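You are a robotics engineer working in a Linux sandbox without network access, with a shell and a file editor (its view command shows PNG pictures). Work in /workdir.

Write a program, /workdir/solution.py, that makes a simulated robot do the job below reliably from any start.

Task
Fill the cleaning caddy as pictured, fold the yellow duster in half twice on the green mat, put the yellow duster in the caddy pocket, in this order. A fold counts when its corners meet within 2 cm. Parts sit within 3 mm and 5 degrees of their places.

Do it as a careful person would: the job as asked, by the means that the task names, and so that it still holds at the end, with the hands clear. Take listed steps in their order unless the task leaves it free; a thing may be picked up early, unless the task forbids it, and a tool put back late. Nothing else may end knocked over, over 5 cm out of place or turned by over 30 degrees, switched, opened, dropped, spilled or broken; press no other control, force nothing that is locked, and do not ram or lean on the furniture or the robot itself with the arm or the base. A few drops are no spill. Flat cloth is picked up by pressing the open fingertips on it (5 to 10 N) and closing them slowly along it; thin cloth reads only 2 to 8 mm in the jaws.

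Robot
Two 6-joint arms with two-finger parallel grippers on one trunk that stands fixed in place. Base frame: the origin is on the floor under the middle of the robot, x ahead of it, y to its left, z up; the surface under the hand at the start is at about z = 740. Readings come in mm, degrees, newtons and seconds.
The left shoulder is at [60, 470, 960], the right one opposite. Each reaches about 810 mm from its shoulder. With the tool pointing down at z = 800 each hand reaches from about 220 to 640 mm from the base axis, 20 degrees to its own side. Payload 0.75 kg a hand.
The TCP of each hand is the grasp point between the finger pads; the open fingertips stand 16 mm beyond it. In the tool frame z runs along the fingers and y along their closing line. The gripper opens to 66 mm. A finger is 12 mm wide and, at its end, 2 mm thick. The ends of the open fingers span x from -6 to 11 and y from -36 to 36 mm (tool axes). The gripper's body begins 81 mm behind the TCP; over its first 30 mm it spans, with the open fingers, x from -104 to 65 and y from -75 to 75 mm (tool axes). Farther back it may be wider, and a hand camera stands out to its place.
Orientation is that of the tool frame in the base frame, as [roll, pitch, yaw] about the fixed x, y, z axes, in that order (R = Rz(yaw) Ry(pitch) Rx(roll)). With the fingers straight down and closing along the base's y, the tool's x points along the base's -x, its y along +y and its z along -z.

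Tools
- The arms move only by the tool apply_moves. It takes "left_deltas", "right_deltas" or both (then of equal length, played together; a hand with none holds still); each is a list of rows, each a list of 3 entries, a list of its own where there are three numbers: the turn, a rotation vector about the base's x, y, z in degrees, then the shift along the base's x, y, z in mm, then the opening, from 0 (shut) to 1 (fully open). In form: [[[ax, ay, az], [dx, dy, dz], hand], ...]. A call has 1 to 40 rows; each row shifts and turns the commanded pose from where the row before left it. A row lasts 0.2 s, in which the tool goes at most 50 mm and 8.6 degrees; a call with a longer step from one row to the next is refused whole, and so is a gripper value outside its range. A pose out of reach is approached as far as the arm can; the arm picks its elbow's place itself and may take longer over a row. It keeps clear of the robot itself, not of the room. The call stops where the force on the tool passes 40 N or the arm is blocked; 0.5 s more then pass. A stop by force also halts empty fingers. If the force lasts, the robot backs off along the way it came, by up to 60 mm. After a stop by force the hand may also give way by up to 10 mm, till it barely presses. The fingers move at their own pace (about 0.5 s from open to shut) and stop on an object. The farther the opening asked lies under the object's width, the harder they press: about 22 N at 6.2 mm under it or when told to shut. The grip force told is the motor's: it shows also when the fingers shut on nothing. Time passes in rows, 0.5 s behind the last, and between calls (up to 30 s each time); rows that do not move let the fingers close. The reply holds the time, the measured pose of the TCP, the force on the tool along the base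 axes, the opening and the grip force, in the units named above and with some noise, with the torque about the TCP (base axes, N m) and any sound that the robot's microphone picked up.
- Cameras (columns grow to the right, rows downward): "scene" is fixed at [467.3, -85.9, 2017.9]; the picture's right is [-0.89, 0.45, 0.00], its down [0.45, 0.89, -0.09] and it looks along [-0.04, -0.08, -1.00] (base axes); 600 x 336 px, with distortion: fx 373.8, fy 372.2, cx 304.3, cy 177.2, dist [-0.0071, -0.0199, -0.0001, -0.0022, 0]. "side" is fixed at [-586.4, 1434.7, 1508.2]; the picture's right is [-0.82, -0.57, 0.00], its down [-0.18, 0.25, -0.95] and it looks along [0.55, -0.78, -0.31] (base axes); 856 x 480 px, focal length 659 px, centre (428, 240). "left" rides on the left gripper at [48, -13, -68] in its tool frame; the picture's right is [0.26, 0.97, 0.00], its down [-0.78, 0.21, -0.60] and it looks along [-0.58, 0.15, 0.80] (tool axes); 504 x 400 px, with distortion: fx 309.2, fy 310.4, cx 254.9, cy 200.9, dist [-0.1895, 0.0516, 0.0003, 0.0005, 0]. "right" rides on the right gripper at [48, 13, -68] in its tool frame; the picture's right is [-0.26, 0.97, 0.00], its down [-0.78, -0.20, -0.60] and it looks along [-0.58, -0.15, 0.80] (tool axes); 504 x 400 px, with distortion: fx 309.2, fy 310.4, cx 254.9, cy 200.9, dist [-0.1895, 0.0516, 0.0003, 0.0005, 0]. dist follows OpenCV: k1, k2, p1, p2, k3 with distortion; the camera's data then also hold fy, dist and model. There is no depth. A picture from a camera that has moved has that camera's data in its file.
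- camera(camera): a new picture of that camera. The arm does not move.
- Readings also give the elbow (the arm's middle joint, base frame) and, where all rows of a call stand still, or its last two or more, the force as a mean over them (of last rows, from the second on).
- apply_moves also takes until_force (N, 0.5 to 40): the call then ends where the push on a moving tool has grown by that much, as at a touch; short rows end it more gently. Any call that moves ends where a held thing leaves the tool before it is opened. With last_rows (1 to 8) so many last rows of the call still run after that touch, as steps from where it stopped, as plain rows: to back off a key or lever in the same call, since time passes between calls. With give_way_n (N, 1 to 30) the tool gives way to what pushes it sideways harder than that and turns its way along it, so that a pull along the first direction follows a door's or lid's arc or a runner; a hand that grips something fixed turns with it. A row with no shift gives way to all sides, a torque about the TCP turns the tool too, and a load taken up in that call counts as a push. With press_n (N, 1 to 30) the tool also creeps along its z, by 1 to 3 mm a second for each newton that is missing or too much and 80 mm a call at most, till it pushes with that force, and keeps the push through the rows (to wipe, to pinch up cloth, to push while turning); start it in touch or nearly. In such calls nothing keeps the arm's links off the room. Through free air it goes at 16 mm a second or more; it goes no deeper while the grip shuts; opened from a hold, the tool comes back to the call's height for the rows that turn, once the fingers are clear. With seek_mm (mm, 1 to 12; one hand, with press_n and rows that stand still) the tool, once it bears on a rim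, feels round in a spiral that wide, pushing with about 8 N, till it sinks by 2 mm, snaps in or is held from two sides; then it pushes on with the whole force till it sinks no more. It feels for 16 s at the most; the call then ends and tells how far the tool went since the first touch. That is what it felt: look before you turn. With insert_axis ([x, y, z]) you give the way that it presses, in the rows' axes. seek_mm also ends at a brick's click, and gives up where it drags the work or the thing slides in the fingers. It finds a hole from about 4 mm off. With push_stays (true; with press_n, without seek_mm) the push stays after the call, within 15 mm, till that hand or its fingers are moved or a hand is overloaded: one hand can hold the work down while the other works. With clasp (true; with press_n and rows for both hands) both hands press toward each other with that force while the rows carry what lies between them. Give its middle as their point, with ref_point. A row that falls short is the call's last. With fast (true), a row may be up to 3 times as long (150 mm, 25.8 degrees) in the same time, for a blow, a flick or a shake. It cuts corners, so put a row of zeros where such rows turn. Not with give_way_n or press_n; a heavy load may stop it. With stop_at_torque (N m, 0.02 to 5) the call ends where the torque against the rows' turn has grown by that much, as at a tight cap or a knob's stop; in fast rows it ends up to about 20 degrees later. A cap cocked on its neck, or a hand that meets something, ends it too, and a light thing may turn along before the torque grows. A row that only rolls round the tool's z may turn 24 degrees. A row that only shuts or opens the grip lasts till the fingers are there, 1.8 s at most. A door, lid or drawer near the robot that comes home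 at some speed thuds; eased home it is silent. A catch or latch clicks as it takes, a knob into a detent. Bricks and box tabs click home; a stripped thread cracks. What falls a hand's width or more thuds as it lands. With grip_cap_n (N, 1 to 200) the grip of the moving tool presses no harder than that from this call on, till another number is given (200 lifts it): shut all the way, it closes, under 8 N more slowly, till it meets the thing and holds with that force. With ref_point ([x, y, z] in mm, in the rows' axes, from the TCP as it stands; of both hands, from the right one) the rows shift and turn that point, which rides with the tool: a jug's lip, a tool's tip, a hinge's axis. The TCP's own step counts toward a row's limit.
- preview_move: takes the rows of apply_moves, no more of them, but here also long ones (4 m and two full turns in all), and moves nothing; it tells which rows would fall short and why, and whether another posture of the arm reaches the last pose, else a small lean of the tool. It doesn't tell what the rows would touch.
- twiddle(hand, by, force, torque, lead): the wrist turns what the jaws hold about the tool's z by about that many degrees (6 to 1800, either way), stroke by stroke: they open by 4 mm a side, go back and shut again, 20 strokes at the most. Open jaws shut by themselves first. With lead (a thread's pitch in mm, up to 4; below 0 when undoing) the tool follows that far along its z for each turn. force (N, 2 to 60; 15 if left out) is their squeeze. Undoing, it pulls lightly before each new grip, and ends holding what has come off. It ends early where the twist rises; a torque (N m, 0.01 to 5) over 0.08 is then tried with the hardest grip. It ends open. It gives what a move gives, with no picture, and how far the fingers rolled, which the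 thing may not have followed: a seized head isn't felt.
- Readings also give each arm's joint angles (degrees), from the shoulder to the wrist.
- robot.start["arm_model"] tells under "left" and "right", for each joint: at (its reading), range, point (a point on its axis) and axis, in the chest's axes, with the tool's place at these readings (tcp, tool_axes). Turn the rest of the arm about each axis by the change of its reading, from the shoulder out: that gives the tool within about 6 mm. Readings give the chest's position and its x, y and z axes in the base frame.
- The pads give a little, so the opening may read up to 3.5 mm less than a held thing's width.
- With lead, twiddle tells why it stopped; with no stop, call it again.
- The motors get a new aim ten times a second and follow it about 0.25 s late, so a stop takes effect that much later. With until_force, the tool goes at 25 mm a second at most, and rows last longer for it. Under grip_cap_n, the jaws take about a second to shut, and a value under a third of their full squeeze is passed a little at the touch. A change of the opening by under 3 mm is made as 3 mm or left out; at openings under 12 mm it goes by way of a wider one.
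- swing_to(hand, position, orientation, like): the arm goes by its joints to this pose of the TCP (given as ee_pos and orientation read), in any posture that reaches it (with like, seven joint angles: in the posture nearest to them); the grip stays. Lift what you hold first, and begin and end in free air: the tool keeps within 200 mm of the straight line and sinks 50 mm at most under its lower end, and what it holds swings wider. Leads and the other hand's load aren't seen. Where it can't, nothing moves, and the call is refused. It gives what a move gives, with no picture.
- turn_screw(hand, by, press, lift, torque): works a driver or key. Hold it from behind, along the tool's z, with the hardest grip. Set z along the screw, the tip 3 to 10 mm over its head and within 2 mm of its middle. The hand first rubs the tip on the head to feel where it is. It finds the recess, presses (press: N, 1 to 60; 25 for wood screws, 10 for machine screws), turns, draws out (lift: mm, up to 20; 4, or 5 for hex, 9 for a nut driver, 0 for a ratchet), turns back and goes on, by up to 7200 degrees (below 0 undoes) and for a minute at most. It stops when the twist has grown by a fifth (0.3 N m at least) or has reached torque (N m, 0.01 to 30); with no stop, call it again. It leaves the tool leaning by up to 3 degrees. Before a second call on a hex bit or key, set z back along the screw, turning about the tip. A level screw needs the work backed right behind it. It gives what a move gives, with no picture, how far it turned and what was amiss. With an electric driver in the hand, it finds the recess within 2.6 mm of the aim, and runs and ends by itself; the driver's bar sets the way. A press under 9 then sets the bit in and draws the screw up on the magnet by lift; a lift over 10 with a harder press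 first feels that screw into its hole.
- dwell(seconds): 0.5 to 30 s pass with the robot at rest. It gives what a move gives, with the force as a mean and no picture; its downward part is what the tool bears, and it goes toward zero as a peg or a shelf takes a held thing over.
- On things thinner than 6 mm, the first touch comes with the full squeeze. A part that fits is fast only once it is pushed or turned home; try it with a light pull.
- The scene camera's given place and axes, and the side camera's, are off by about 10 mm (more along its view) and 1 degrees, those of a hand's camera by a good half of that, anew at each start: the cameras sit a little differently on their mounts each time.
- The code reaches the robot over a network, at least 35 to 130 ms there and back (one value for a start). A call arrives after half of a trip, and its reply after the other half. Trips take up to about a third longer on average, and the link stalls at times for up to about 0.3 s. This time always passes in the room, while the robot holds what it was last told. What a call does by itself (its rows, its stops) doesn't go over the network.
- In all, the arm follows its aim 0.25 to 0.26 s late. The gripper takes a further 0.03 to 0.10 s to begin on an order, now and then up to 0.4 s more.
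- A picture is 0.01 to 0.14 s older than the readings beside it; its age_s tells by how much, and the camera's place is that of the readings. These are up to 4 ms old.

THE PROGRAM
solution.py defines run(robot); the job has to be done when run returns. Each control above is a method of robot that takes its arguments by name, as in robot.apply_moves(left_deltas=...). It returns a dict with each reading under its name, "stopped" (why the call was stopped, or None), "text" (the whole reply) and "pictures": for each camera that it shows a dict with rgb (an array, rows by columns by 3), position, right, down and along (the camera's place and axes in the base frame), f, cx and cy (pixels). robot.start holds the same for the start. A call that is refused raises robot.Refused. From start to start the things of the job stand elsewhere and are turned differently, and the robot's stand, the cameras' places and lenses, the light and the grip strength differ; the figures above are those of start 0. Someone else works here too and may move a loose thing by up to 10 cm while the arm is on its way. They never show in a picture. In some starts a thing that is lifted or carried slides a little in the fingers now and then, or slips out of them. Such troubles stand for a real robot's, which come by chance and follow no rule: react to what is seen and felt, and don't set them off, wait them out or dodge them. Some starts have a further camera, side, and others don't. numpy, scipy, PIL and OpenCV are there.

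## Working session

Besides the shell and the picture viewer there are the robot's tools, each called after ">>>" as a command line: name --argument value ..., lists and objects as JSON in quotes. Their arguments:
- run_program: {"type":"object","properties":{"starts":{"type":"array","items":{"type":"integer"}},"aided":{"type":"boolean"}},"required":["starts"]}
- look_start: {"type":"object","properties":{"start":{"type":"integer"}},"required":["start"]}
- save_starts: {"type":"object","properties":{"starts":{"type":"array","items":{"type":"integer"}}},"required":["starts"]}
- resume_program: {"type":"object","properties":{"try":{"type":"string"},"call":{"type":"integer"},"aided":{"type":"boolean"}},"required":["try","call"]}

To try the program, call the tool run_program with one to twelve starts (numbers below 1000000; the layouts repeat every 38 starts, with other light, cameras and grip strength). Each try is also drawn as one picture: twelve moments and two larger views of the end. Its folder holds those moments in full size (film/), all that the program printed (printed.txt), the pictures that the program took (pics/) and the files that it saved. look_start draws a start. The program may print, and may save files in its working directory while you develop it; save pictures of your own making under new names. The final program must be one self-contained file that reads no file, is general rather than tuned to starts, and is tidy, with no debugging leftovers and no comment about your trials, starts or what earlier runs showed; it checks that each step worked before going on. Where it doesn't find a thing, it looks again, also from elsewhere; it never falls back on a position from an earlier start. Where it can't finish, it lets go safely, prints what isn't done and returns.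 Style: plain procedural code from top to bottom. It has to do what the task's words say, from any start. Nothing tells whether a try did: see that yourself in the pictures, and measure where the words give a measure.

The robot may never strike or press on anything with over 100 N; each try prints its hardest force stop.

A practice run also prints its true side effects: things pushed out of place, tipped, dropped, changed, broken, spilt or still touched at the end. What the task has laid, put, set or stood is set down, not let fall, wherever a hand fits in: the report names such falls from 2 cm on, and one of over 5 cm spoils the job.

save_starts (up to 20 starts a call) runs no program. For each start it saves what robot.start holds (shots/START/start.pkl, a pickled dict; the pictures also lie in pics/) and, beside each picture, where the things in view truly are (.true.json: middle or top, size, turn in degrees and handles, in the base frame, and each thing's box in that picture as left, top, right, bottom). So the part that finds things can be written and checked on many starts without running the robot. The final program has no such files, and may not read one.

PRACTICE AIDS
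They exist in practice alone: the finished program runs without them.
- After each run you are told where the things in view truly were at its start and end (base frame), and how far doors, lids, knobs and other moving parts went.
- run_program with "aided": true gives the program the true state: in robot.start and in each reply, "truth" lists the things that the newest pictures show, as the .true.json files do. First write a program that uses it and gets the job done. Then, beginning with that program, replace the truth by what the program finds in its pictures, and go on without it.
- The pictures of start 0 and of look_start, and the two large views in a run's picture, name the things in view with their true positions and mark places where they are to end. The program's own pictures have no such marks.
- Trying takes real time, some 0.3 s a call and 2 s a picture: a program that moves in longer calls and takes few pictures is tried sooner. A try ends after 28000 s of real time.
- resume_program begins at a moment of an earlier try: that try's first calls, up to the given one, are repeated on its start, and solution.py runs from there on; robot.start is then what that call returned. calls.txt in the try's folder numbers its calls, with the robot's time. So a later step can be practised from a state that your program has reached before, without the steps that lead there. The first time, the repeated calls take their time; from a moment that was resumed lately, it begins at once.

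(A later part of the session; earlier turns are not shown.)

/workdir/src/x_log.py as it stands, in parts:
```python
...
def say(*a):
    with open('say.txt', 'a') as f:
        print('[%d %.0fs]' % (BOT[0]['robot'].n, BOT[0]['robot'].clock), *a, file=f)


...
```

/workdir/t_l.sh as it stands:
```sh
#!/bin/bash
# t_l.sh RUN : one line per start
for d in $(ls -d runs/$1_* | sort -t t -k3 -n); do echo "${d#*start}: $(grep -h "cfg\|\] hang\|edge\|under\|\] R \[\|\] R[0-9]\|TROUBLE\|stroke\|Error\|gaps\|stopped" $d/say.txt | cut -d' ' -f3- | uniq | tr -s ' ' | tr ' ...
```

>>> run_program --starts '[168,155,162,154,170,175,2,1,7,19,22,9]' --aided true

```text
start 168: the program ran to its end; ended at 204 s after 63 calls; force stops 0; side effects: none; picture: runs/058_start168/film.png
truly, at the start (base frame, mm): cleaning caddy middle [643.0, -500.0, 753.0], turned 93.0 degrees; contact spray can middle [596.0, 102.0, 792.0], turned -62.0 degrees; key polish bottle middle [652.0, 298.0, 788.0], turned 128.0 degrees; swab tube middle [688.0, 204.0, 782.0], turned -22.0 degrees; key brush middle [485.0, 140.0, 786.0], turned -177.0 degrees; head cleaner bottle middle [680.0, 138.0, 775.0], turned 133.0 degrees; fader grease pot middle [395.0, 326.0, 763.0], turned 31.0 degrees; dust blower middle [574.0, 210.0, 794.0], turned -172.0 degrees; cleaning cassette box middle [422.0, 219.0, 773.0], turned -88.0 degrees; screen wipes pack middle [417.0, 117.0, 770.0], turned 65.0 degrees; yellow duster middle [511.0, -136.0, 743.0], its own corners [[354.0, -2.0, 743.0], [376.0, -282.0, 744.0], [659.0, -265.0, 743.0], [637.0, 15.0, 743.0]], 100% lying open; green mat top [510.0, -135.0, 742.0], turned -90.0 degrees; caddy pocket top [716.0, -496.0, 746.0], turned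 93.0 degrees; yellow patch plug middle [393.0, 584.0, 745.0], turned -177.0 degrees; yellow patch plug middle [437.0, 584.0, 745.0], turned -176.0 degrees; modular synth middle [540.0, 755.0, 772.0], turned -90.0 degrees
truly, at the end (base frame, mm): cleaning caddy middle [643.0, -500.0, 753.0], turned 93.0 degrees; contact spray can middle [596.0, 102.0, 792.0], turned -62.0 degrees; key polish bottle middle [652.0, 298.0, 788.0], turned 128.0 degrees; swab tube middle [688.0, 204.0, 782.0], turned -22.0 degrees; key brush middle [485.0, 140.0, 786.0], turned -177.0 degrees; head cleaner bottle middle [680.0, 138.0, 775.0], turned 133.0 degrees; fader grease pot middle [395.0, 326.0, 763.0], turned 31.0 degrees; dust blower middle [574.0, 210.0, 794.0], turned -172.0 degrees; cleaning cassette box middle [422.0, 219.0, 773.0], turned -88.0 degrees; screen wipes pack middle [417.0, 117.0, 770.0], turned 65.0 degrees; yellow duster middle [729.0, -493.0, 753.0], its own corners [[775.0, -413.0, 747.0], [762.0, -411.0, 754.0], [767.0, -405.0, 748.0], [765.0, -410.0, 747.0]], 26% lying open; green mat top [510.0, -135.0, 742.0], turned -90.0 degrees; caddy pocket top [716.0, -496.0, 746.0], turned 93.0 degrees; yellow patch plug middle [393.0, 584.0, 745.0], turned -177.0 degrees; caddy leaflet middle [789.0, -143.0, 873.0], turned -89.0 degrees; yellow patch plug middle [437.0, 584.0, 745.0], turned -176.0 degrees
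Mishap: the duster's lowest layer was not caught

start 155: the program ran to its end; ended at 182 s after 55 calls; force stops 0; side effects: none; picture: runs/058_start155/film.png
truly, at the start (base frame, mm): cleaning caddy middle [472.0, -455.0, 753.0], turned 103.0 degrees; contact spray can middle [559.0, 207.0, 792.0], turned -19.0 degrees; key polish bottle middle [347.0, 202.0, 788.0], turned 78.0 degrees; swab tube middle [651.0, 319.0, 782.0], turned 174.0 degrees; key brush middle [601.0, 141.0, 786.0], turned 38.0 degrees; head cleaner bottle middle [280.0, 218.0, 775.0], turned 117.0 degrees; fader grease pot middle [336.0, 336.0, 763.0], turned -179.0 degrees; dust blower middle [642.0, 230.0, 794.0], turned -72.0 degrees; cleaning cassette box middle [528.0, 308.0, 773.0], turned -57.0 degrees; screen wipes pack middle [411.0, 190.0, 770.0], turned -113.0 degrees; yellow duster middle [470.0, -66.0, 743.0], its own corners [[320.0, 75.0, 743.0], [328.0, -206.0, 744.0], [612.0, -202.0, 743.0], [603.0, 79.0, 743.0]], 100% lying open; green mat top [460.0, -85.0, 742.0], turned -90.0 degrees; caddy pocket top [543.0, -438.0, 746.0], turned 103.0 degrees; caddy leaflet middle [738.0, -78.0, 873.0], turned -91.0 degrees
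truly, at the end (base frame, mm): cleaning caddy middle [472.0, -455.0, 753.0], turned 103.0 degrees; contact spray can middle [559.0, 207.0, 792.0], turned -19.0 degrees; key polish bottle middle [347.0, 202.0, 788.0], turned 78.0 degrees; swab tube middle [651.0, 319.0, 782.0], turned 174.0 degrees; key brush middle [601.0, 141.0, 786.0], turned 38.0 degrees; head cleaner bottle middle [280.0, 218.0, 775.0], turned 117.0 degrees; fader grease pot middle [336.0, 336.0, 763.0], turned -179.0 degrees; dust blower middle [642.0, 230.0, 794.0], turned -72.0 degrees; cleaning cassette box middle [528.0, 308.0, 773.0], turned -57.0 degrees; screen wipes pack middle [411.0, 190.0, 770.0], turned -113.0 degrees; yellow duster middle [553.0, -442.0, 754.0], its own corners [[480.0, -404.0, 747.0], [475.0, -394.0, 753.0], [469.0, -393.0, 750.0], [471.0, -398.0, 748.0]], 26% lying open; green mat top [460.0, -85.0, 742.0], turned -90.0 degrees; caddy pocket top [543.0, -438.0, 746.0], turned 103.0 degrees; yellow patch plug middle [343.0, 634.0, 745.0], turned -177.0 degrees; yellow patch plug middle [387.0, 634.0, 745.0], turned -176.0 degrees; yellow patch lead middle [365.0, 537.0, 742.0]

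start 162: the program ran to its end; ended at 198 s after 65 calls; force stops 0; side effects: none; picture: runs/058_start162/film.png
truly, at the start (base frame, mm): cleaning caddy middle [443.0, -311.0, 753.0], turned -96.0 degrees; contact spray can middle [368.0, 250.0, 792.0], turned 6.0 degrees; key polish bottle middle [639.0, 492.0, 788.0], turned -37.0 degrees; swab tube middle [292.0, 253.0, 782.0], turned 145.0 degrees; key brush middle [758.0, 355.0, 786.0], turned -107.0 degrees; head cleaner bottle middle [435.0, 260.0, 775.0], turned 7.0 degrees; fader grease pot middle [651.0, 317.0, 763.0], turned -16.0 degrees; dust blower middle [539.0, 456.0, 794.0], turned 82.0 degrees; cleaning cassette box middle [513.0, 307.0, 773.0], turned -86.0 degrees; screen wipes pack middle [394.0, 375.0, 770.0], turned -65.0 degrees; yellow duster middle [479.0, 5.0, 743.0], its own corners [[324.0, 141.0, 743.0], [342.0, -139.0, 744.0], [625.0, -126.0, 743.0], [607.0, 154.0, 743.0]], 100% lying open; green mat top [460.0, 15.0, 742.0], turned -90.0 degrees; caddy pocket top [370.0, -304.0, 746.0], turned -96.0 degrees; yellow patch plug middle [343.0, 734.0, 745.0], turned -177.0 degrees; yellow patch plug middle [387.0, 734.0, 745.0], turned -176.0 degrees; yellow patch lead middle [365.0, 637.0, 742.0]
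truly, at the end (base frame, mm): cleaning caddy middle [443.0, -311.0, 753.0], turned -96.0 degrees; contact spray can middle [368.0, 250.0, 792.0], turned 6.0 degrees; key polish bottle middle [639.0, 492.0, 788.0], turned -37.0 degrees; swab tube middle [292.0, 253.0, 782.0], turned 145.0 degrees; key brush middle [758.0, 355.0, 786.0], turned -107.0 degrees; head cleaner bottle middle [435.0, 260.0, 775.0], turned 7.0 degrees; fader grease pot middle [651.0, 317.0, 763.0], turned -16.0 degrees; dust blower middle [539.0, 456.0, 794.0], turned 82.0 degrees; cleaning cassette box middle [513.0, 307.0, 773.0], turned -86.0 degrees; screen wipes pack middle [394.0, 375.0, 770.0], turned -65.0 degrees; yellow duster middle [369.0, -298.0, 754.0], its own corners [[318.0, -216.0, 747.0], [314.0, -242.0, 763.0], [321.0, -228.0, 749.0], [318.0, -251.0, 750.0]], 26% lying open; green mat top [460.0, 15.0, 742.0], turned -90.0 degrees; caddy pocket top [370.0, -304.0, 746.0], turned -96.0 degrees; yellow patch lead middle [365.0, 637.0, 742.0]; yellow patch plug middle [343.0, 734.0, 745.0], turned -177.0 degrees; yellow patch plug middle [387.0, 734.0, 745.0], turned -176.0 degrees
Mishap: the duster's lowest layer was not caught

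start 154: the program ran to its end; ended at 203 s after 68 calls; force stops 0; side effects: none; picture: runs/058_start154/film.png
truly, at the start (base frame, mm): cleaning caddy middle [475.0, -413.0, 753.0], turned 97.0 degrees; contact spray can middle [777.0, 230.0, 792.0], turned 134.0 degrees; key polish bottle middle [531.0, 404.0, 788.0], turned -45.0 degrees; swab tube middle [747.0, 389.0, 782.0], turned 0.0 degrees; key brush middle [536.0, 268.0, 786.0], turned 174.0 degrees; head cleaner bottle middle [594.0, 229.0, 775.0], turned -6.0 degrees; fader grease pot middle [611.0, 324.0, 763.0], turned 71.0 degrees; dust blower middle [357.0, 399.0, 794.0], turned 70.0 degrees; cleaning cassette box middle [460.0, 236.0, 773.0], turned -110.0 degrees; screen wipes pack middle [439.0, 324.0, 770.0], turned 158.0 degrees; yellow duster middle [511.0, -36.0, 743.0], its own corners [[354.0, 98.0, 743.0], [376.0, -182.0, 744.0], [659.0, -165.0, 743.0], [637.0, 115.0, 743.0]], 100% lying open; green mat top [510.0, -35.0, 742.0], turned -90.0 degrees; caddy pocket top [548.0, -404.0, 746.0], turned 97.0 degrees; yellow patch plug middle [393.0, 684.0, 745.0], turned -177.0 degrees; yellow patch plug middle [437.0, 684.0, 745.0], turned -176.0 degrees; yellow patch lead middle [415.0, 587.0, 742.0]
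truly, at the end (base frame, mm): cleaning caddy middle [475.0, -413.0, 753.0], turned 97.0 degrees; contact spray can middle [777.0, 230.0, 792.0], turned 134.0 degrees; key polish bottle middle [531.0, 404.0, 788.0], turned -45.0 degrees; swab tube middle [747.0, 389.0, 782.0], turned 0.0 degrees; key brush middle [536.0, 268.0, 786.0], turned 174.0 degrees; head cleaner bottle middle [594.0, 229.0, 775.0], turned -6.0 degrees; fader grease pot middle [611.0, 324.0, 763.0], turned 71.0 degrees; dust blower middle [357.0, 399.0, 794.0], turned 70.0 degrees; cleaning cassette box middle [460.0, 236.0, 773.0], turned -110.0 degrees; screen wipes pack middle [439.0, 324.0, 770.0], turned 158.0 degrees; yellow duster middle [554.0, -399.0, 754.0], its own corners [[483.0, -349.0, 749.0], [488.0, -348.0, 756.0], [485.0, -351.0, 752.0], [505.0, -373.0, 757.0]], 26% lying open; green mat top [510.0, -35.0, 742.0], turned -90.0 degrees; caddy pocket top [548.0, -404.0, 746.0], turned 97.0 degrees; yellow patch plug middle [393.0, 684.0, 745.0], turned -177.0 degrees; yellow patch lead middle [415.0, 587.0, 742.0]; yellow patch plug middle [437.0, 684.0, 745.0], turned -176.0 degrees
Mishap: the duster's lowest layer was not caught

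start 170: the program ran to its end; ended at 195 s after 61 calls; force stops 0; side effects: none; picture: runs/058_start170/film.png
truly, at the start (base frame, mm): cleaning caddy middle [494.0, -403.0, 754.0], turned -173.0 degrees; contact spray can middle [699.0, 207.0, 792.0], turned -84.0 degrees; key polish bottle middle [694.0, 271.0, 788.0], turned -34.0 degrees; swab tube middle [631.0, 362.0, 782.0], turned -159.0 degrees; key brush middle [514.0, 349.0, 786.0], turned -107.0 degrees; head cleaner bottle middle [459.0, 350.0, 775.0], turned -42.0 degrees; fader grease pot middle [371.0, 222.0, 763.0], turned 136.0 degrees; dust blower middle [486.0, 217.0, 794.0], turned -28.0 degrees; cleaning cassette box middle [312.0, 327.0, 773.0], turned -48.0 degrees; screen wipes pack middle [600.0, 292.0, 770.0], turned 99.0 degrees; yellow duster middle [461.0, -36.0, 743.0], its own corners [[304.0, 98.0, 743.0], [326.0, -182.0, 744.0], [609.0, -165.0, 743.0], [587.0, 115.0, 743.0]], 100% lying open; green mat top [460.0, -35.0, 742.0], turned -90.0 degrees; caddy pocket top [485.0, -330.0, 747.0], turned -173.0 degrees; caddy leaflet middle [745.0, -44.0, 873.0], turned -91.0 degrees; orange patch lead middle [455.0, 512.0, 742.0]; purple patch lead middle [545.0, 512.0, 742.0]
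truly, at the end (base frame, mm): cleaning caddy middle [494.0, -403.0, 754.0], turned -173.0 degrees; contact spray can middle [699.0, 207.0, 792.0], turned -84.0 degrees; key polish bottle middle [694.0, 271.0, 788.0], turned -34.0 degrees; swab tube middle [631.0, 362.0, 782.0], turned -159.0 degrees; key brush middle [514.0, 349.0, 786.0], turned -107.0 degrees; head cleaner bottle middle [459.0, 350.0, 775.0], turned -42.0 degrees; fader grease pot middle [371.0, 222.0, 763.0], turned 136.0 degrees; dust blower middle [486.0, 217.0, 794.0], turned -28.0 degrees; cleaning cassette box middle [312.0, 327.0, 773.0], turned -48.0 degrees; screen wipes pack middle [600.0, 292.0, 770.0], turned 99.0 degrees; yellow duster middle [489.0, -332.0, 755.0], its own corners [[409.0, -278.0, 749.0], [422.0, -284.0, 772.0], [409.0, -297.0, 749.0], [453.0, -327.0, 751.0]], 27% lying open; green mat top [460.0, -35.0, 742.0], turned -90.0 degrees; caddy pocket top [485.0, -330.0, 747.0], turned -173.0 degrees; yellow patch plug middle [343.0, 684.0, 745.0], turned -177.0 degrees; yellow patch lead middle [365.0, 587.0, 742.0]; yellow patch plug middle [387.0, 684.0, 745.0], turned -176.0 degrees
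Mishap: the duster's lowest layer was not caught

start 175: the program ran to its end; ended at 177 s after 52 calls; force stops 0; side effects: none; picture: runs/058_start175/film.png
truly, at the start (base frame, mm): cleaning caddy middle [445.0, -397.0, 753.0], turned -88.0 degrees; contact spray can middle [428.0, 225.0, 792.0], turned -55.0 degrees; key polish bottle middle [324.0, 210.0, 788.0], turned 58.0 degrees; swab tube middle [487.0, 259.0, 782.0], turned 95.0 degrees; key brush middle [703.0, 208.0, 786.0], turned 179.0 degrees; head cleaner bottle middle [582.0, 425.0, 775.0], turned -60.0 degrees; fader grease pot middle [584.0, 343.0, 763.0], turned -160.0 degrees; dust blower middle [583.0, 219.0, 794.0], turned -102.0 degrees; cleaning cassette box middle [376.0, 317.0, 773.0], turned -55.0 degrees; screen wipes pack middle [254.0, 311.0, 770.0], turned -109.0 degrees; yellow duster middle [406.0, -12.0, 743.0], its own corners [[254.0, 127.0, 743.0], [266.0, -154.0, 744.0], [550.0, -146.0, 743.0], [537.0, 135.0, 743.0]], 100% lying open; green mat top [410.0, -35.0, 742.0], turned -90.0 degrees; caddy pocket top [371.0, -400.0, 746.0], turned -88.0 degrees; caddy leaflet middle [694.0, -47.0, 873.0], turned -91.0 degrees; orange patch lead middle [405.0, 512.0, 742.0]
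truly, at the end (base frame, mm): cleaning caddy middle [445.0, -397.0, 753.0], turned -88.0 degrees; contact spray can middle [428.0, 225.0, 792.0], turned -55.0 degrees; key polish bottle middle [324.0, 210.0, 788.0], turned 58.0 degrees; swab tube middle [487.0, 259.0, 782.0], turned 95.0 degrees; key brush middle [703.0, 208.0, 786.0], turned 179.0 degrees; head cleaner bottle middle [582.0, 425.0, 775.0], turned -60.0 degrees; fader grease pot middle [584.0, 343.0, 763.0], turned -160.0 degrees; dust blower middle [583.0, 219.0, 794.0], turned -102.0 degrees; cleaning cassette box middle [376.0, 317.0, 773.0], turned -55.0 degrees; screen wipes pack middle [254.0, 311.0, 770.0], turned -109.0 degrees; yellow duster middle [379.0, -395.0, 752.0], its own corners [[322.0, -325.0, 747.0], [306.0, -339.0, 752.0], [304.0, -337.0, 747.0], [313.0, -334.0, 747.0]], 27% lying open; green mat top [410.0, -35.0, 742.0], turned -90.0 degrees; caddy pocket top [371.0, -400.0, 746.0], turned -88.0 degrees; yellow patch lead middle [315.0, 587.0, 742.0]; orange patch plug middle [383.0, 609.0, 745.0], turned -177.0 degrees; orange patch lead middle [405.0, 512.0, 742.0]

start 2: the program ran to its end; ended at 174 s after 52 calls; force stops 1, the hardest at 40 N; side effects: care cloth is still touched; picture: runs/058_start2/film.png
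truly, at the start (base frame, mm): cleaning caddy middle [476.0, -413.0, 753.0], turned 97.0 degrees; contact spray can middle [777.0, 230.0, 792.0], turned 134.0 degrees; key polish bottle middle [531.0, 404.0, 788.0], turned -45.0 degrees; swab tube middle [747.0, 389.0, 782.0], turned 0.0 degrees; key brush middle [536.0, 268.0, 786.0], turned 174.0 degrees; head cleaner bottle middle [593.0, 230.0, 775.0], turned -6.0 degrees; fader grease pot middle [611.0, 324.0, 763.0], turned 71.0 degrees; dust blower middle [357.0, 399.0, 794.0], turned 70.0 degrees; cleaning cassette box middle [460.0, 236.0, 773.0], turned -110.0 degrees; screen wipes pack middle [439.0, 324.0, 770.0], turned 158.0 degrees; yellow duster middle [511.0, -36.0, 743.0], its own corners [[354.0, 98.0, 743.0], [376.0, -182.0, 744.0], [659.0, -165.0, 743.0], [637.0, 115.0, 743.0]], 100% lying open; green mat top [510.0, -35.0, 742.0], turned -90.0 degrees; caddy pocket top [548.0, -403.0, 746.0], turned 97.0 degrees; yellow patch plug middle [393.0, 684.0, 745.0], turned -177.0 degrees; yellow patch plug middle [437.0, 684.0, 745.0], turned -176.0 degrees; yellow patch lead middle [415.0, 587.0, 742.0]
truly, at the end (base frame, mm): cleaning caddy middle [476.0, -413.0, 753.0], turned 97.0 degrees; contact spray can middle [777.0, 230.0, 792.0], turned 134.0 degrees; key polish bottle middle [531.0, 404.0, 788.0], turned -45.0 degrees; swab tube middle [747.0, 389.0, 782.0], turned 0.0 degrees; key brush middle [536.0, 268.0, 786.0], turned 174.0 degrees; head cleaner bottle middle [593.0, 230.0, 775.0], turned -6.0 degrees; fader grease pot middle [611.0, 324.0, 763.0], turned 71.0 degrees; dust blower middle [357.0, 399.0, 794.0], turned 70.0 degrees; cleaning cassette box middle [460.0, 236.0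, 773.0], turned -110.0 degrees; screen wipes pack middle [439.0, 324.0, 770.0], turned 158.0 degrees; yellow duster middle [432.0, -134.0, 749.0], its own corners [[361.0, -85.0, 743.0], [360.0, -92.0, 764.0], [355.0, -103.0, 744.0], [358.0, -106.0, 743.0]], 25% lying open; green mat top [510.0, -35.0, 742.0], turned -90.0 degrees; caddy pocket top [548.0, -403.0, 746.0], turned 97.0 degrees; yellow patch plug middle [393.0, 684.0, 745.0], turned -177.0 degrees; yellow patch lead middle [415.0, 587.0, 742.0]; yellow patch plug middle [437.0, 684.0, 745.0], turned -176.0 degrees
Mishap: the duster's lowest layer was not caught
Mishap: stopped in row 11 (right hand): the force on the tool passed its limit at 40 N (the readings are from after the stop); the commanded pose is now the measured one

start 1: the program ran to its end; ended at 192 s after 62 calls; force stops 0; side effects: none; picture: runs/058_start1/film.png
truly, at the start (base frame, mm): cleaning caddy middle [454.0, -427.0, 753.0], turned 91.0 degrees; contact spray can middle [535.0, 214.0, 792.0], turned -46.0 degrees; key polish bottle middle [466.0, 107.0, 788.0], turned 100.0 degrees; swab tube middle [693.0, 181.0, 782.0], turned 66.0 degrees; key brush middle [515.0, 309.0, 786.0], turned 68.0 degrees; head cleaner bottle middle [622.0, 248.0, 775.0], turned 74.0 degrees; fader grease pot middle [319.0, 132.0, 763.0], turned -145.0 degrees; dust blower middle [622.0, 160.0, 794.0], turned 43.0 degrees; cleaning cassette box middle [337.0, 254.0, 773.0], turned -65.0 degrees; screen wipes pack middle [390.0, 117.0, 770.0], turned 102.0 degrees; yellow duster middle [461.0, -136.0, 743.0], its own corners [[304.0, -2.0, 743.0], [326.0, -282.0, 744.0], [609.0, -265.0, 743.0], [587.0, 15.0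, 743.0]], 100% lying open; green mat top [460.0, -135.0, 742.0], turned -90.0 degrees; caddy pocket top [527.0, -427.0, 746.0], turned 91.0 degrees; yellow patch plug middle [387.0, 584.0, 745.0], turned -176.0 degrees; yellow patch plug middle [343.0, 584.0, 745.0], turned -177.0 degrees; modular synth middle [490.0, 755.0, 772.0], turned -90.0 degrees
truly, at the end (base frame, mm): cleaning caddy middle [454.0, -427.0, 753.0], turned 91.0 degrees; contact spray can middle [535.0, 214.0, 792.0], turned -46.0 degrees; key polish bottle middle [466.0, 107.0, 788.0], turned 100.0 degrees; swab tube middle [693.0, 181.0, 782.0], turned 66.0 degrees; key brush middle [515.0, 309.0, 786.0], turned 68.0 degrees; head cleaner bottle middle [622.0, 248.0, 775.0], turned 74.0 degrees; fader grease pot middle [319.0, 132.0, 763.0], turned -145.0 degrees; dust blower middle [622.0, 160.0, 794.0], turned 43.0 degrees; cleaning cassette box middle [337.0, 254.0, 773.0], turned -65.0 degrees; screen wipes pack middle [390.0, 117.0, 770.0], turned 102.0 degrees; yellow duster middle [536.0, -425.0, 755.0], its own corners [[469.0, -360.0, 747.0], [479.0, -368.0, 756.0], [476.0, -372.0, 749.0], [482.0, -379.0, 751.0]], 26% lying open; green mat top [460.0, -135.0, 742.0], turned -90.0 degrees; caddy pocket top [527.0, -427.0, 746.0], turned 91.0 degrees; yellow patch plug middle [343.0, 584.0, 745.0], turned -177.0 degrees; yellow patch plug middle [387.0, 584.0, 745.0], turned -176.0 degrees; yellow patch lead middle [365.0, 487.0, 742.0]
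Mishap: the duster's lowest layer was not caught

start 7: the program ran to its end; ended at 171 s after 51 calls; force stops 0; side effects: none; picture: runs/058_start7/film.png
truly, at the start (base frame, mm): cleaning caddy middle [473.0, -357.0, 753.0], turned -84.0 degrees; contact spray can middle [543.0, 362.0, 792.0], turned 81.0 degrees; key polish bottle middle [475.0, 301.0, 788.0], turned -53.0 degrees; swab tube middle [368.0, 369.0, 782.0], turned -47.0 degrees; key brush middle [684.0, 293.0, 786.0], turned 179.0 degrees; head cleaner bottle middle [593.0, 316.0, 775.0], turned 91.0 degrees; fader grease pot middle [294.0, 228.0, 763.0], turned -141.0 degrees; dust blower middle [317.0, 438.0, 794.0], turned -31.0 degrees; cleaning cassette box middle [452.0, 413.0, 773.0], turned -81.0 degrees; screen wipes pack middle [392.0, 285.0, 770.0], turned 8.0 degrees; yellow duster middle [481.0, 5.0, 743.0], its own corners [[325.0, 140.0, 743.0], [345.0, -140.0, 744.0], [628.0, -125.0, 743.0], [608.0, 155.0, 743.0]], 100% lying open; green mat top [460.0, 15.0, 742.0], turned -90.0 degrees; caddy pocket top [400.0, -365.0, 746.0], turned -84.0 degrees
truly, at the end (base frame, mm): cleaning caddy middle [473.0, -357.0, 753.0], turned -84.0 degrees; contact spray can middle [543.0, 362.0, 792.0], turned 81.0 degrees; key polish bottle middle [475.0, 301.0, 788.0], turned -53.0 degrees; swab tube middle [368.0, 369.0, 782.0], turned -47.0 degrees; key brush middle [684.0, 293.0, 786.0], turned 179.0 degrees; head cleaner bottle middle [593.0, 316.0, 775.0], turned 91.0 degrees; fader grease pot middle [294.0, 228.0, 763.0], turned -141.0 degrees; dust blower middle [317.0, 438.0, 794.0], turned -31.0 degrees; cleaning cassette box middle [452.0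, 413.0, 773.0], turned -81.0 degrees; screen wipes pack middle [392.0, 285.0, 770.0], turned 8.0 degrees; yellow duster middle [409.0, -361.0, 752.0], its own corners [[347.0, -296.0, 747.0], [341.0, -305.0, 754.0], [334.0, -302.0, 749.0], [334.0, -301.0, 747.0]], 27% lying open; green mat top [460.0, 15.0, 742.0], turned -90.0 degrees; caddy pocket top [400.0, -365.0, 746.0], turned -84.0 degrees; yellow patch lead middle [365.0, 637.0, 742.0]; yellow patch plug middle [343.0, 734.0, 745.0], turned -177.0 degrees; yellow patch plug middle [387.0, 734.0, 745.0], turned -176.0 degrees

start 19: the program ran to its end; ended at 175 s after 54 calls; force stops 0; side effects: none; picture: runs/058_start19/film.png
truly, at the start (base frame, mm): cleaning caddy middle [528.0, -528.0, 753.0], turned -82.0 degrees; contact spray can middle [281.0, 149.0, 792.0], turned 72.0 degrees; key polish bottle middle [514.0, 255.0, 788.0], turned 165.0 degrees; swab tube middle [446.0, 125.0, 782.0], turned 69.0 degrees; key brush middle [517.0, 108.0, 786.0], turned 135.0 degrees; head cleaner bottle middle [569.0, 129.0, 775.0], turned 9.0 degrees; fader grease pot middle [626.0, 246.0, 763.0], turned -4.0 degrees; dust blower middle [378.0, 120.0, 794.0], turned -99.0 degrees; cleaning cassette box middle [456.0, 211.0, 773.0], turned -86.0 degrees; screen wipes pack middle [404.0, 190.0, 770.0], turned -125.0 degrees; yellow duster middle [454.0, -145.0, 743.0], its own corners [[304.0, -3.0, 743.0], [311.0, -284.0, 744.0], [595.0, -282.0, 743.0], [588.0, -1.0, 743.0]], 100% lying open; green mat top [460.0, -135.0, 742.0], turned -90.0 degrees; caddy pocket top [455.0, -538.0, 746.0], turned -82.0 degrees; yellow patch plug middle [387.0, 584.0, 745.0], turned -176.0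 degrees; yellow patch plug middle [343.0, 584.0, 745.0], turned -177.0 degrees; modular synth middle [490.0, 755.0, 772.0], turned -90.0 degrees
truly, at the end (base frame, mm): cleaning caddy middle [528.0, -528.0, 753.0], turned -82.0 degrees; contact spray can middle [281.0, 149.0, 792.0], turned 72.0 degrees; key polish bottle middle [514.0, 255.0, 788.0], turned 165.0 degrees; swab tube middle [446.0, 125.0, 782.0], turned 69.0 degrees; key brush middle [517.0, 108.0, 786.0], turned 135.0 degrees; head cleaner bottle middle [569.0, 129.0, 775.0], turned 9.0 degrees; fader grease pot middle [626.0, 246.0, 763.0], turned -4.0 degrees; dust blower middle [378.0, 120.0, 794.0], turned -99.0 degrees; cleaning cassette box middle [456.0, 211.0, 773.0], turned -86.0 degrees; screen wipes pack middle [404.0, 190.0, 770.0], turned -125.0 degrees; yellow duster middle [469.0, -539.0, 752.0], its own corners [[410.0, -471.0, 747.0], [401.0, -479.0, 754.0], [396.0, -477.0, 750.0], [403.0, -472.0, 748.0]], 27% lying open; green mat top [460.0, -135.0, 742.0], turned -90.0 degrees; caddy pocket top [455.0, -538.0, 746.0], turned -82.0 degrees; yellow patch plug middle [343.0, 584.0, 745.0], turned -177.0 degrees; yellow patch plug middle [387.0, 584.0, 745.0], turned -176.0 degrees; yellow patch lead middle [365.0, 487.0, 742.0]

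start 22: the program ran to its end; ended at 202 s after 63 calls; force stops 0; side effects: none; picture: runs/058_start22/film.png
truly, at the start (base frame, mm): cleaning caddy middle [495.0, -355.0, 753.0], turned -76.0 degrees; contact spray can middle [596.0, 337.0, 792.0], turned 48.0 degrees; key polish bottle middle [492.0, 408.0, 788.0], turned -14.0 degrees; swab tube middle [599.0, 433.0, 782.0], turned 35.0 degrees; key brush middle [703.0, 279.0, 786.0], turned 42.0 degrees; head cleaner bottle middle [428.0, 326.0, 775.0], turned -176.0 degrees; fader grease pot middle [308.0, 259.0, 763.0], turned -23.0 degrees; dust blower middle [685.0, 468.0, 794.0], turned 156.0 degrees; cleaning cassette box middle [297.0, 394.0, 773.0], turned -74.0 degrees; screen wipes pack middle [517.0, 243.0, 770.0], turned -168.0 degrees; yellow duster middle [448.0, 44.0, 743.0], its own corners [[297.0, 185.0, 743.0], [307.0, -96.0, 744.0], [590.0, -92.0, 743.0], [581.0, 189.0, 743.0]], 100% lying open; green mat top [460.0, 15.0, 742.0], turned -90.0 degrees; caddy pocket top [423.0, -374.0, 746.0], turned -76.0 degrees; yellow patch plug middle [343.0, 734.0, 745.0], turned -177.0 degrees; yellow patch plug middle [387.0, 734.0, 745.0], turned -176.0 degrees; yellow patch lead middle [365.0, 637.0, 742.0]
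truly, at the end (base frame, mm): cleaning caddy middle [495.0, -355.0, 753.0], turned -76.0 degrees; contact spray can middle [596.0, 337.0, 792.0], turned 48.0 degrees; key polish bottle middle [492.0, 408.0, 788.0], turned -14.0 degrees; swab tube middle [599.0, 433.0, 782.0], turned 35.0 degrees; key brush middle [703.0, 279.0, 786.0], turned 42.0 degrees; head cleaner bottle middle [428.0, 326.0, 775.0], turned -176.0 degrees; fader grease pot middle [308.0, 259.0, 763.0], turned -23.0 degrees; dust blower middle [685.0, 468.0, 794.0], turned 156.0 degrees; cleaning cassette box middle [297.0, 394.0, 773.0], turned -74.0 degrees; screen wipes pack middle [517.0, 243.0, 770.0], turned -168.0 degrees; yellow duster middle [426.0, -367.0, 753.0], its own corners [[349.0, -319.0, 747.0], [353.0, -326.0, 750.0], [347.0, -329.0, 747.0], [353.0, -335.0, 748.0]], 25% lying open; green mat top [460.0, 15.0, 742.0], turned -90.0 degrees; caddy pocket top [423.0, -374.0, 746.0], turned -76.0 degrees; yellow patch lead middle [365.0, 637.0, 742.0]; yellow patch plug middle [343.0, 734.0, 745.0], turned -177.0 degrees; yellow patch plug middle [387.0, 734.0, 745.0], turned -176.0 degrees
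Mishap: the duster's lowest layer was not caught

start 9: the program ran to its end; ended at 198 s after 61 calls; force stops 0; side effects: none; picture: runs/058_start9/film.png
truly, at the start (base frame, mm): cleaning caddy middle [548.0, -442.0, 753.0], turned 100.0 degrees; contact spray can middle [321.0, 179.0, 792.0], turned 97.0 degrees; key polish bottle middle [556.0, 334.0, 788.0], turned 69.0 degrees; swab tube middle [721.0, 346.0, 782.0], turned -73.0 degrees; key brush middle [720.0, 283.0, 786.0], turned -155.0 degrees; head cleaner bottle middle [601.0, 258.0, 775.0], turned 149.0 degrees; fader grease pot middle [306.0, 303.0, 763.0], turned 7.0 degrees; dust blower middle [519.0, 171.0, 794.0], turned -111.0 degrees; cleaning cassette box middle [453.0, 266.0, 773.0], turned -44.0 degrees; screen wipes pack middle [298.0, 122.0, 771.0], turned -138.0 degrees; yellow duster middle [438.0, -76.0, 743.0], its own corners [[281.0, 58.0, 743.0], [303.0, -223.0, 744.0], [587.0, -204.0, 743.0], [564.0, 76.0, 743.0]], 100% lying open; green mat top [460.0, -85.0, 742.0], turned -90.0 degrees; caddy pocket top [621.0, -429.0, 746.0], turned 100.0 degrees; yellow patch plug middle [343.0, 634.0, 745.0], turned -177.0 degrees; yellow patch plug middle [387.0, 634.0, 745.0], turned -176.0 degrees; modular synth middle [490.0, 805.0, 772.0], turned -90.0 degrees
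truly, at the end (base frame, mm): cleaning caddy middle [548.0, -442.0, 753.0], turned 100.0 degrees; contact spray can middle [321.0, 179.0, 792.0], turned 97.0 degrees; key polish bottle middle [556.0, 334.0, 788.0], turned 69.0 degrees; swab tube middle [721.0, 346.0, 782.0], turned -73.0 degrees; key brush middle [720.0, 283.0, 786.0], turned -155.0 degrees; head cleaner bottle middle [601.0, 258.0, 775.0], turned 149.0 degrees; fader grease pot middle [306.0, 303.0, 763.0], turned 7.0 degrees; dust blower middle [519.0, 171.0, 794.0], turned -111.0 degrees; cleaning cassette box middle [453.0, 266.0, 773.0], turned -44.0 degrees; screen wipes pack middle [298.0, 122.0, 771.0], turned -138.0 degrees; yellow duster middle [626.0, -419.0, 753.0], its own corners [[552.0, -373.0, 747.0], [549.0, -370.0, 750.0], [548.0, -379.0, 749.0], [551.0, -378.0, 748.0]], 26% lying open; green mat top [460.0, -85.0, 742.0], turned -90.0 degrees; caddy pocket top [621.0, -429.0, 746.0], turned 100.0 degrees; yellow patch plug middle [343.0, 634.0, 745.0], turned -177.0 degrees; yellow patch plug middle [387.0, 634.0, 745.0], turned -176.0 degrees; yellow patch lead middle [365.0, 537.0, 742.0]
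Mishap: the duster's lowest layer was not caught
```

```bash
cd /workdir; cat > t_k.sh <<'EOF'
./t_l.sh $1 | sed 's/gaps [0-9.]* [0-9.]*;R1[^;]*;//; s/edge[^;]*;//; s/gaps [0-9.]* [0-9.]*;R /R /; s/stopped in row [0-9]* ([a-z]* hand): the force[^;]*;/FORCE/g; s/stopped in row[^;]*;/;/g; s/; the commanded pose is now the measured one//g; s/ the commanded pose is now the measured one//g' | cut -c1-330
for d in runs/$1_*; do echo -n "${d#*start}:$(grep -h overhang $d/say.txt | tail -1 | sed 's/.*overhang//')  "; done; echo
EOF
chmod +x t_k.sh; ./t_k.sh 058
```

```text
7: cfg 0;R [ 8 11 4] [-4 -4 -7] z749 max 12;gaps 3.5;under 0.55 [ 70. 104. 89. 82.];hang [ -4. 24. -11. 3.] 3.5;R3 [13 13 7] [-4 -5 -9] z754 max 14
168: cfg 0;R [ 5 11 6] [-3 3 -3] z749 max 11;gaps 5.6;under 0.00 [ 1. 95. 83. 78.];TROUBLE the duster's lowest layer was not caught;R [ 7 10 -1] [-6 -5 -1] z752 max 14;gaps 6.2;under 0.13 [71. 95. 80. 74.];hang [ 1. 33. 17. 1.] 4.5;R3 [ 6 10 6] [ -8 -5 -11] z754 max 15;
170: cfg 0;R [ 5 10 3] [-4 1 -2] z749 max 11;gaps 3.6;under 0.00 [ 1. 78. 64. 25.];TROUBLE the duster's lowest layer was not caught;R [-23 4 -8] [-66 -33 -13] z762 max 70;gaps 4.4;under 0.28 [ 83. 110. 112. 77.];hang [11. 36. 40. 4.] 4.2;R3 [-28 5 -11] [-60 -18 -9] z772 max 66;
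19: cfg 1;R [ 6 11 6] [-5 -9 -8] z749 max 15;gaps 4.6;under 0.16 [62. 86. 72. 68.];hang [-5. 10. 5. 0.] 4.3;R3 [ 7 14 9] [-1 -6 -8] z754 max 16
155: cfg 1;R [5 9 2] [ 1 3 -2] z749 max 9;gaps 5.9;under 0.06 [ 63. 99. 103. 81.];hang [-7. 26. 28. 11.] 3.6;R3 [7 8 2] [ 8 14 11] z753 max 16
175: cfg 1;pinch stopped ;R [4 9 3] [-5 -3 -4] z749 max 10;gaps 4.0;under 0.66 [ 70. 104. 74. 74.];hang [ 4. 32. 6. 5.] 3.6;R3 [ 9 19 17] [ -9 -11 -13] z752 max 22
2: cfg 2;R [ 9 11 5] [-5 1 -7] z749 max 12;gaps 2.9;under 0.00 [ 1. 83. 77. 35.];TROUBLE the duster's lowest layer was not caught;R [12 16 8] [-27 -19 -22] z749 max 30;pinch stopped FORCE;TROUBLE FORCE;
22: cfg 2;R [ 3 11 4] [-5 2 1] z749 max 12;gaps 5.1;under 0.00 [ 1. 100. 88. 63.];TROUBLE the duster's lowest layer was not caught;R [2 6 1] [-23 -13 -9] z746 max 23;gaps 4.6;under 0.48 [69. 82. 79. 76.];hang [-8. 7. 3. -3.] 4.5;R3 [ 1 5 -2] [-16 -9 -8] z750 max 17;
162: cfg 2;R [6 8 7] [-2 6 -3] z749 max 10;gaps 3.8;under 0.00 [ 1. 87. 81. 53.];TROUBLE the duster's lowest layer was not caught;R [-4 4 1] [-47 -19 -27] z750 max 47;gaps 4.8;under 0.27 [ 72. 127. 101. 98.];hang [-2. 53. 29. 21.] 4.6;R3 [-4 -4 1] [-35 -12 -26] z763 max 35;
1: cfg 3;R [ 5 11 6] [-6 1 -4] z749 max 12;gaps 4.2;under 0.00 [ 1. 82. 80. 72.];TROUBLE the duster's lowest layer was not caught;R [-3 0 -3] [-46 -23 -20] z746 max 46;gaps 4.8;under 0.47 [78. 81. 76. 82.];hang [ 8. 11. 6. 12.] 4.5;R3 [-12 -7 -10] [-19 -12 -8] z756 max 23;
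9: cfg 3;R [ 4 11 3] [-7 -3 -3] z749 max 12;gaps 4.8;under 0.00 [ 1. 80. 79. 70.];TROUBLE the duster's lowest layer was not caught;R [2 8 3] [-29 -26 -15] z744 max 30;gaps 4.5;under 0.38 [71. 83. 76. 73.];hang [-19. -8. -9. -11.] 4.2;R3 [2 5 2] [-5 -5 4] z750 max 9;
154: cfg 3;pinch stopped ;R [ 8 14 7] [-2 -3 -5] z749 max 14;gaps 3.5;under 0.00 [ 1. 74. 71. 32.];TROUBLE the duster's lowest layer was not caught;R [-10 7 1] [-57 -25 -20] z746 max 58;gaps 4.4;under 0.51 [80. 87. 82. 93.];hang [ 5. 12. 7. 20.] 4.4;R3 [-17 -2 -5] [-28 -2 0] z757 max 34;
1: 298  154: 274  155: -7  162: 225  168: 353  170: 197  175: -16  19: 1  2: 267  22: 283  7: -2  9: 328  
```

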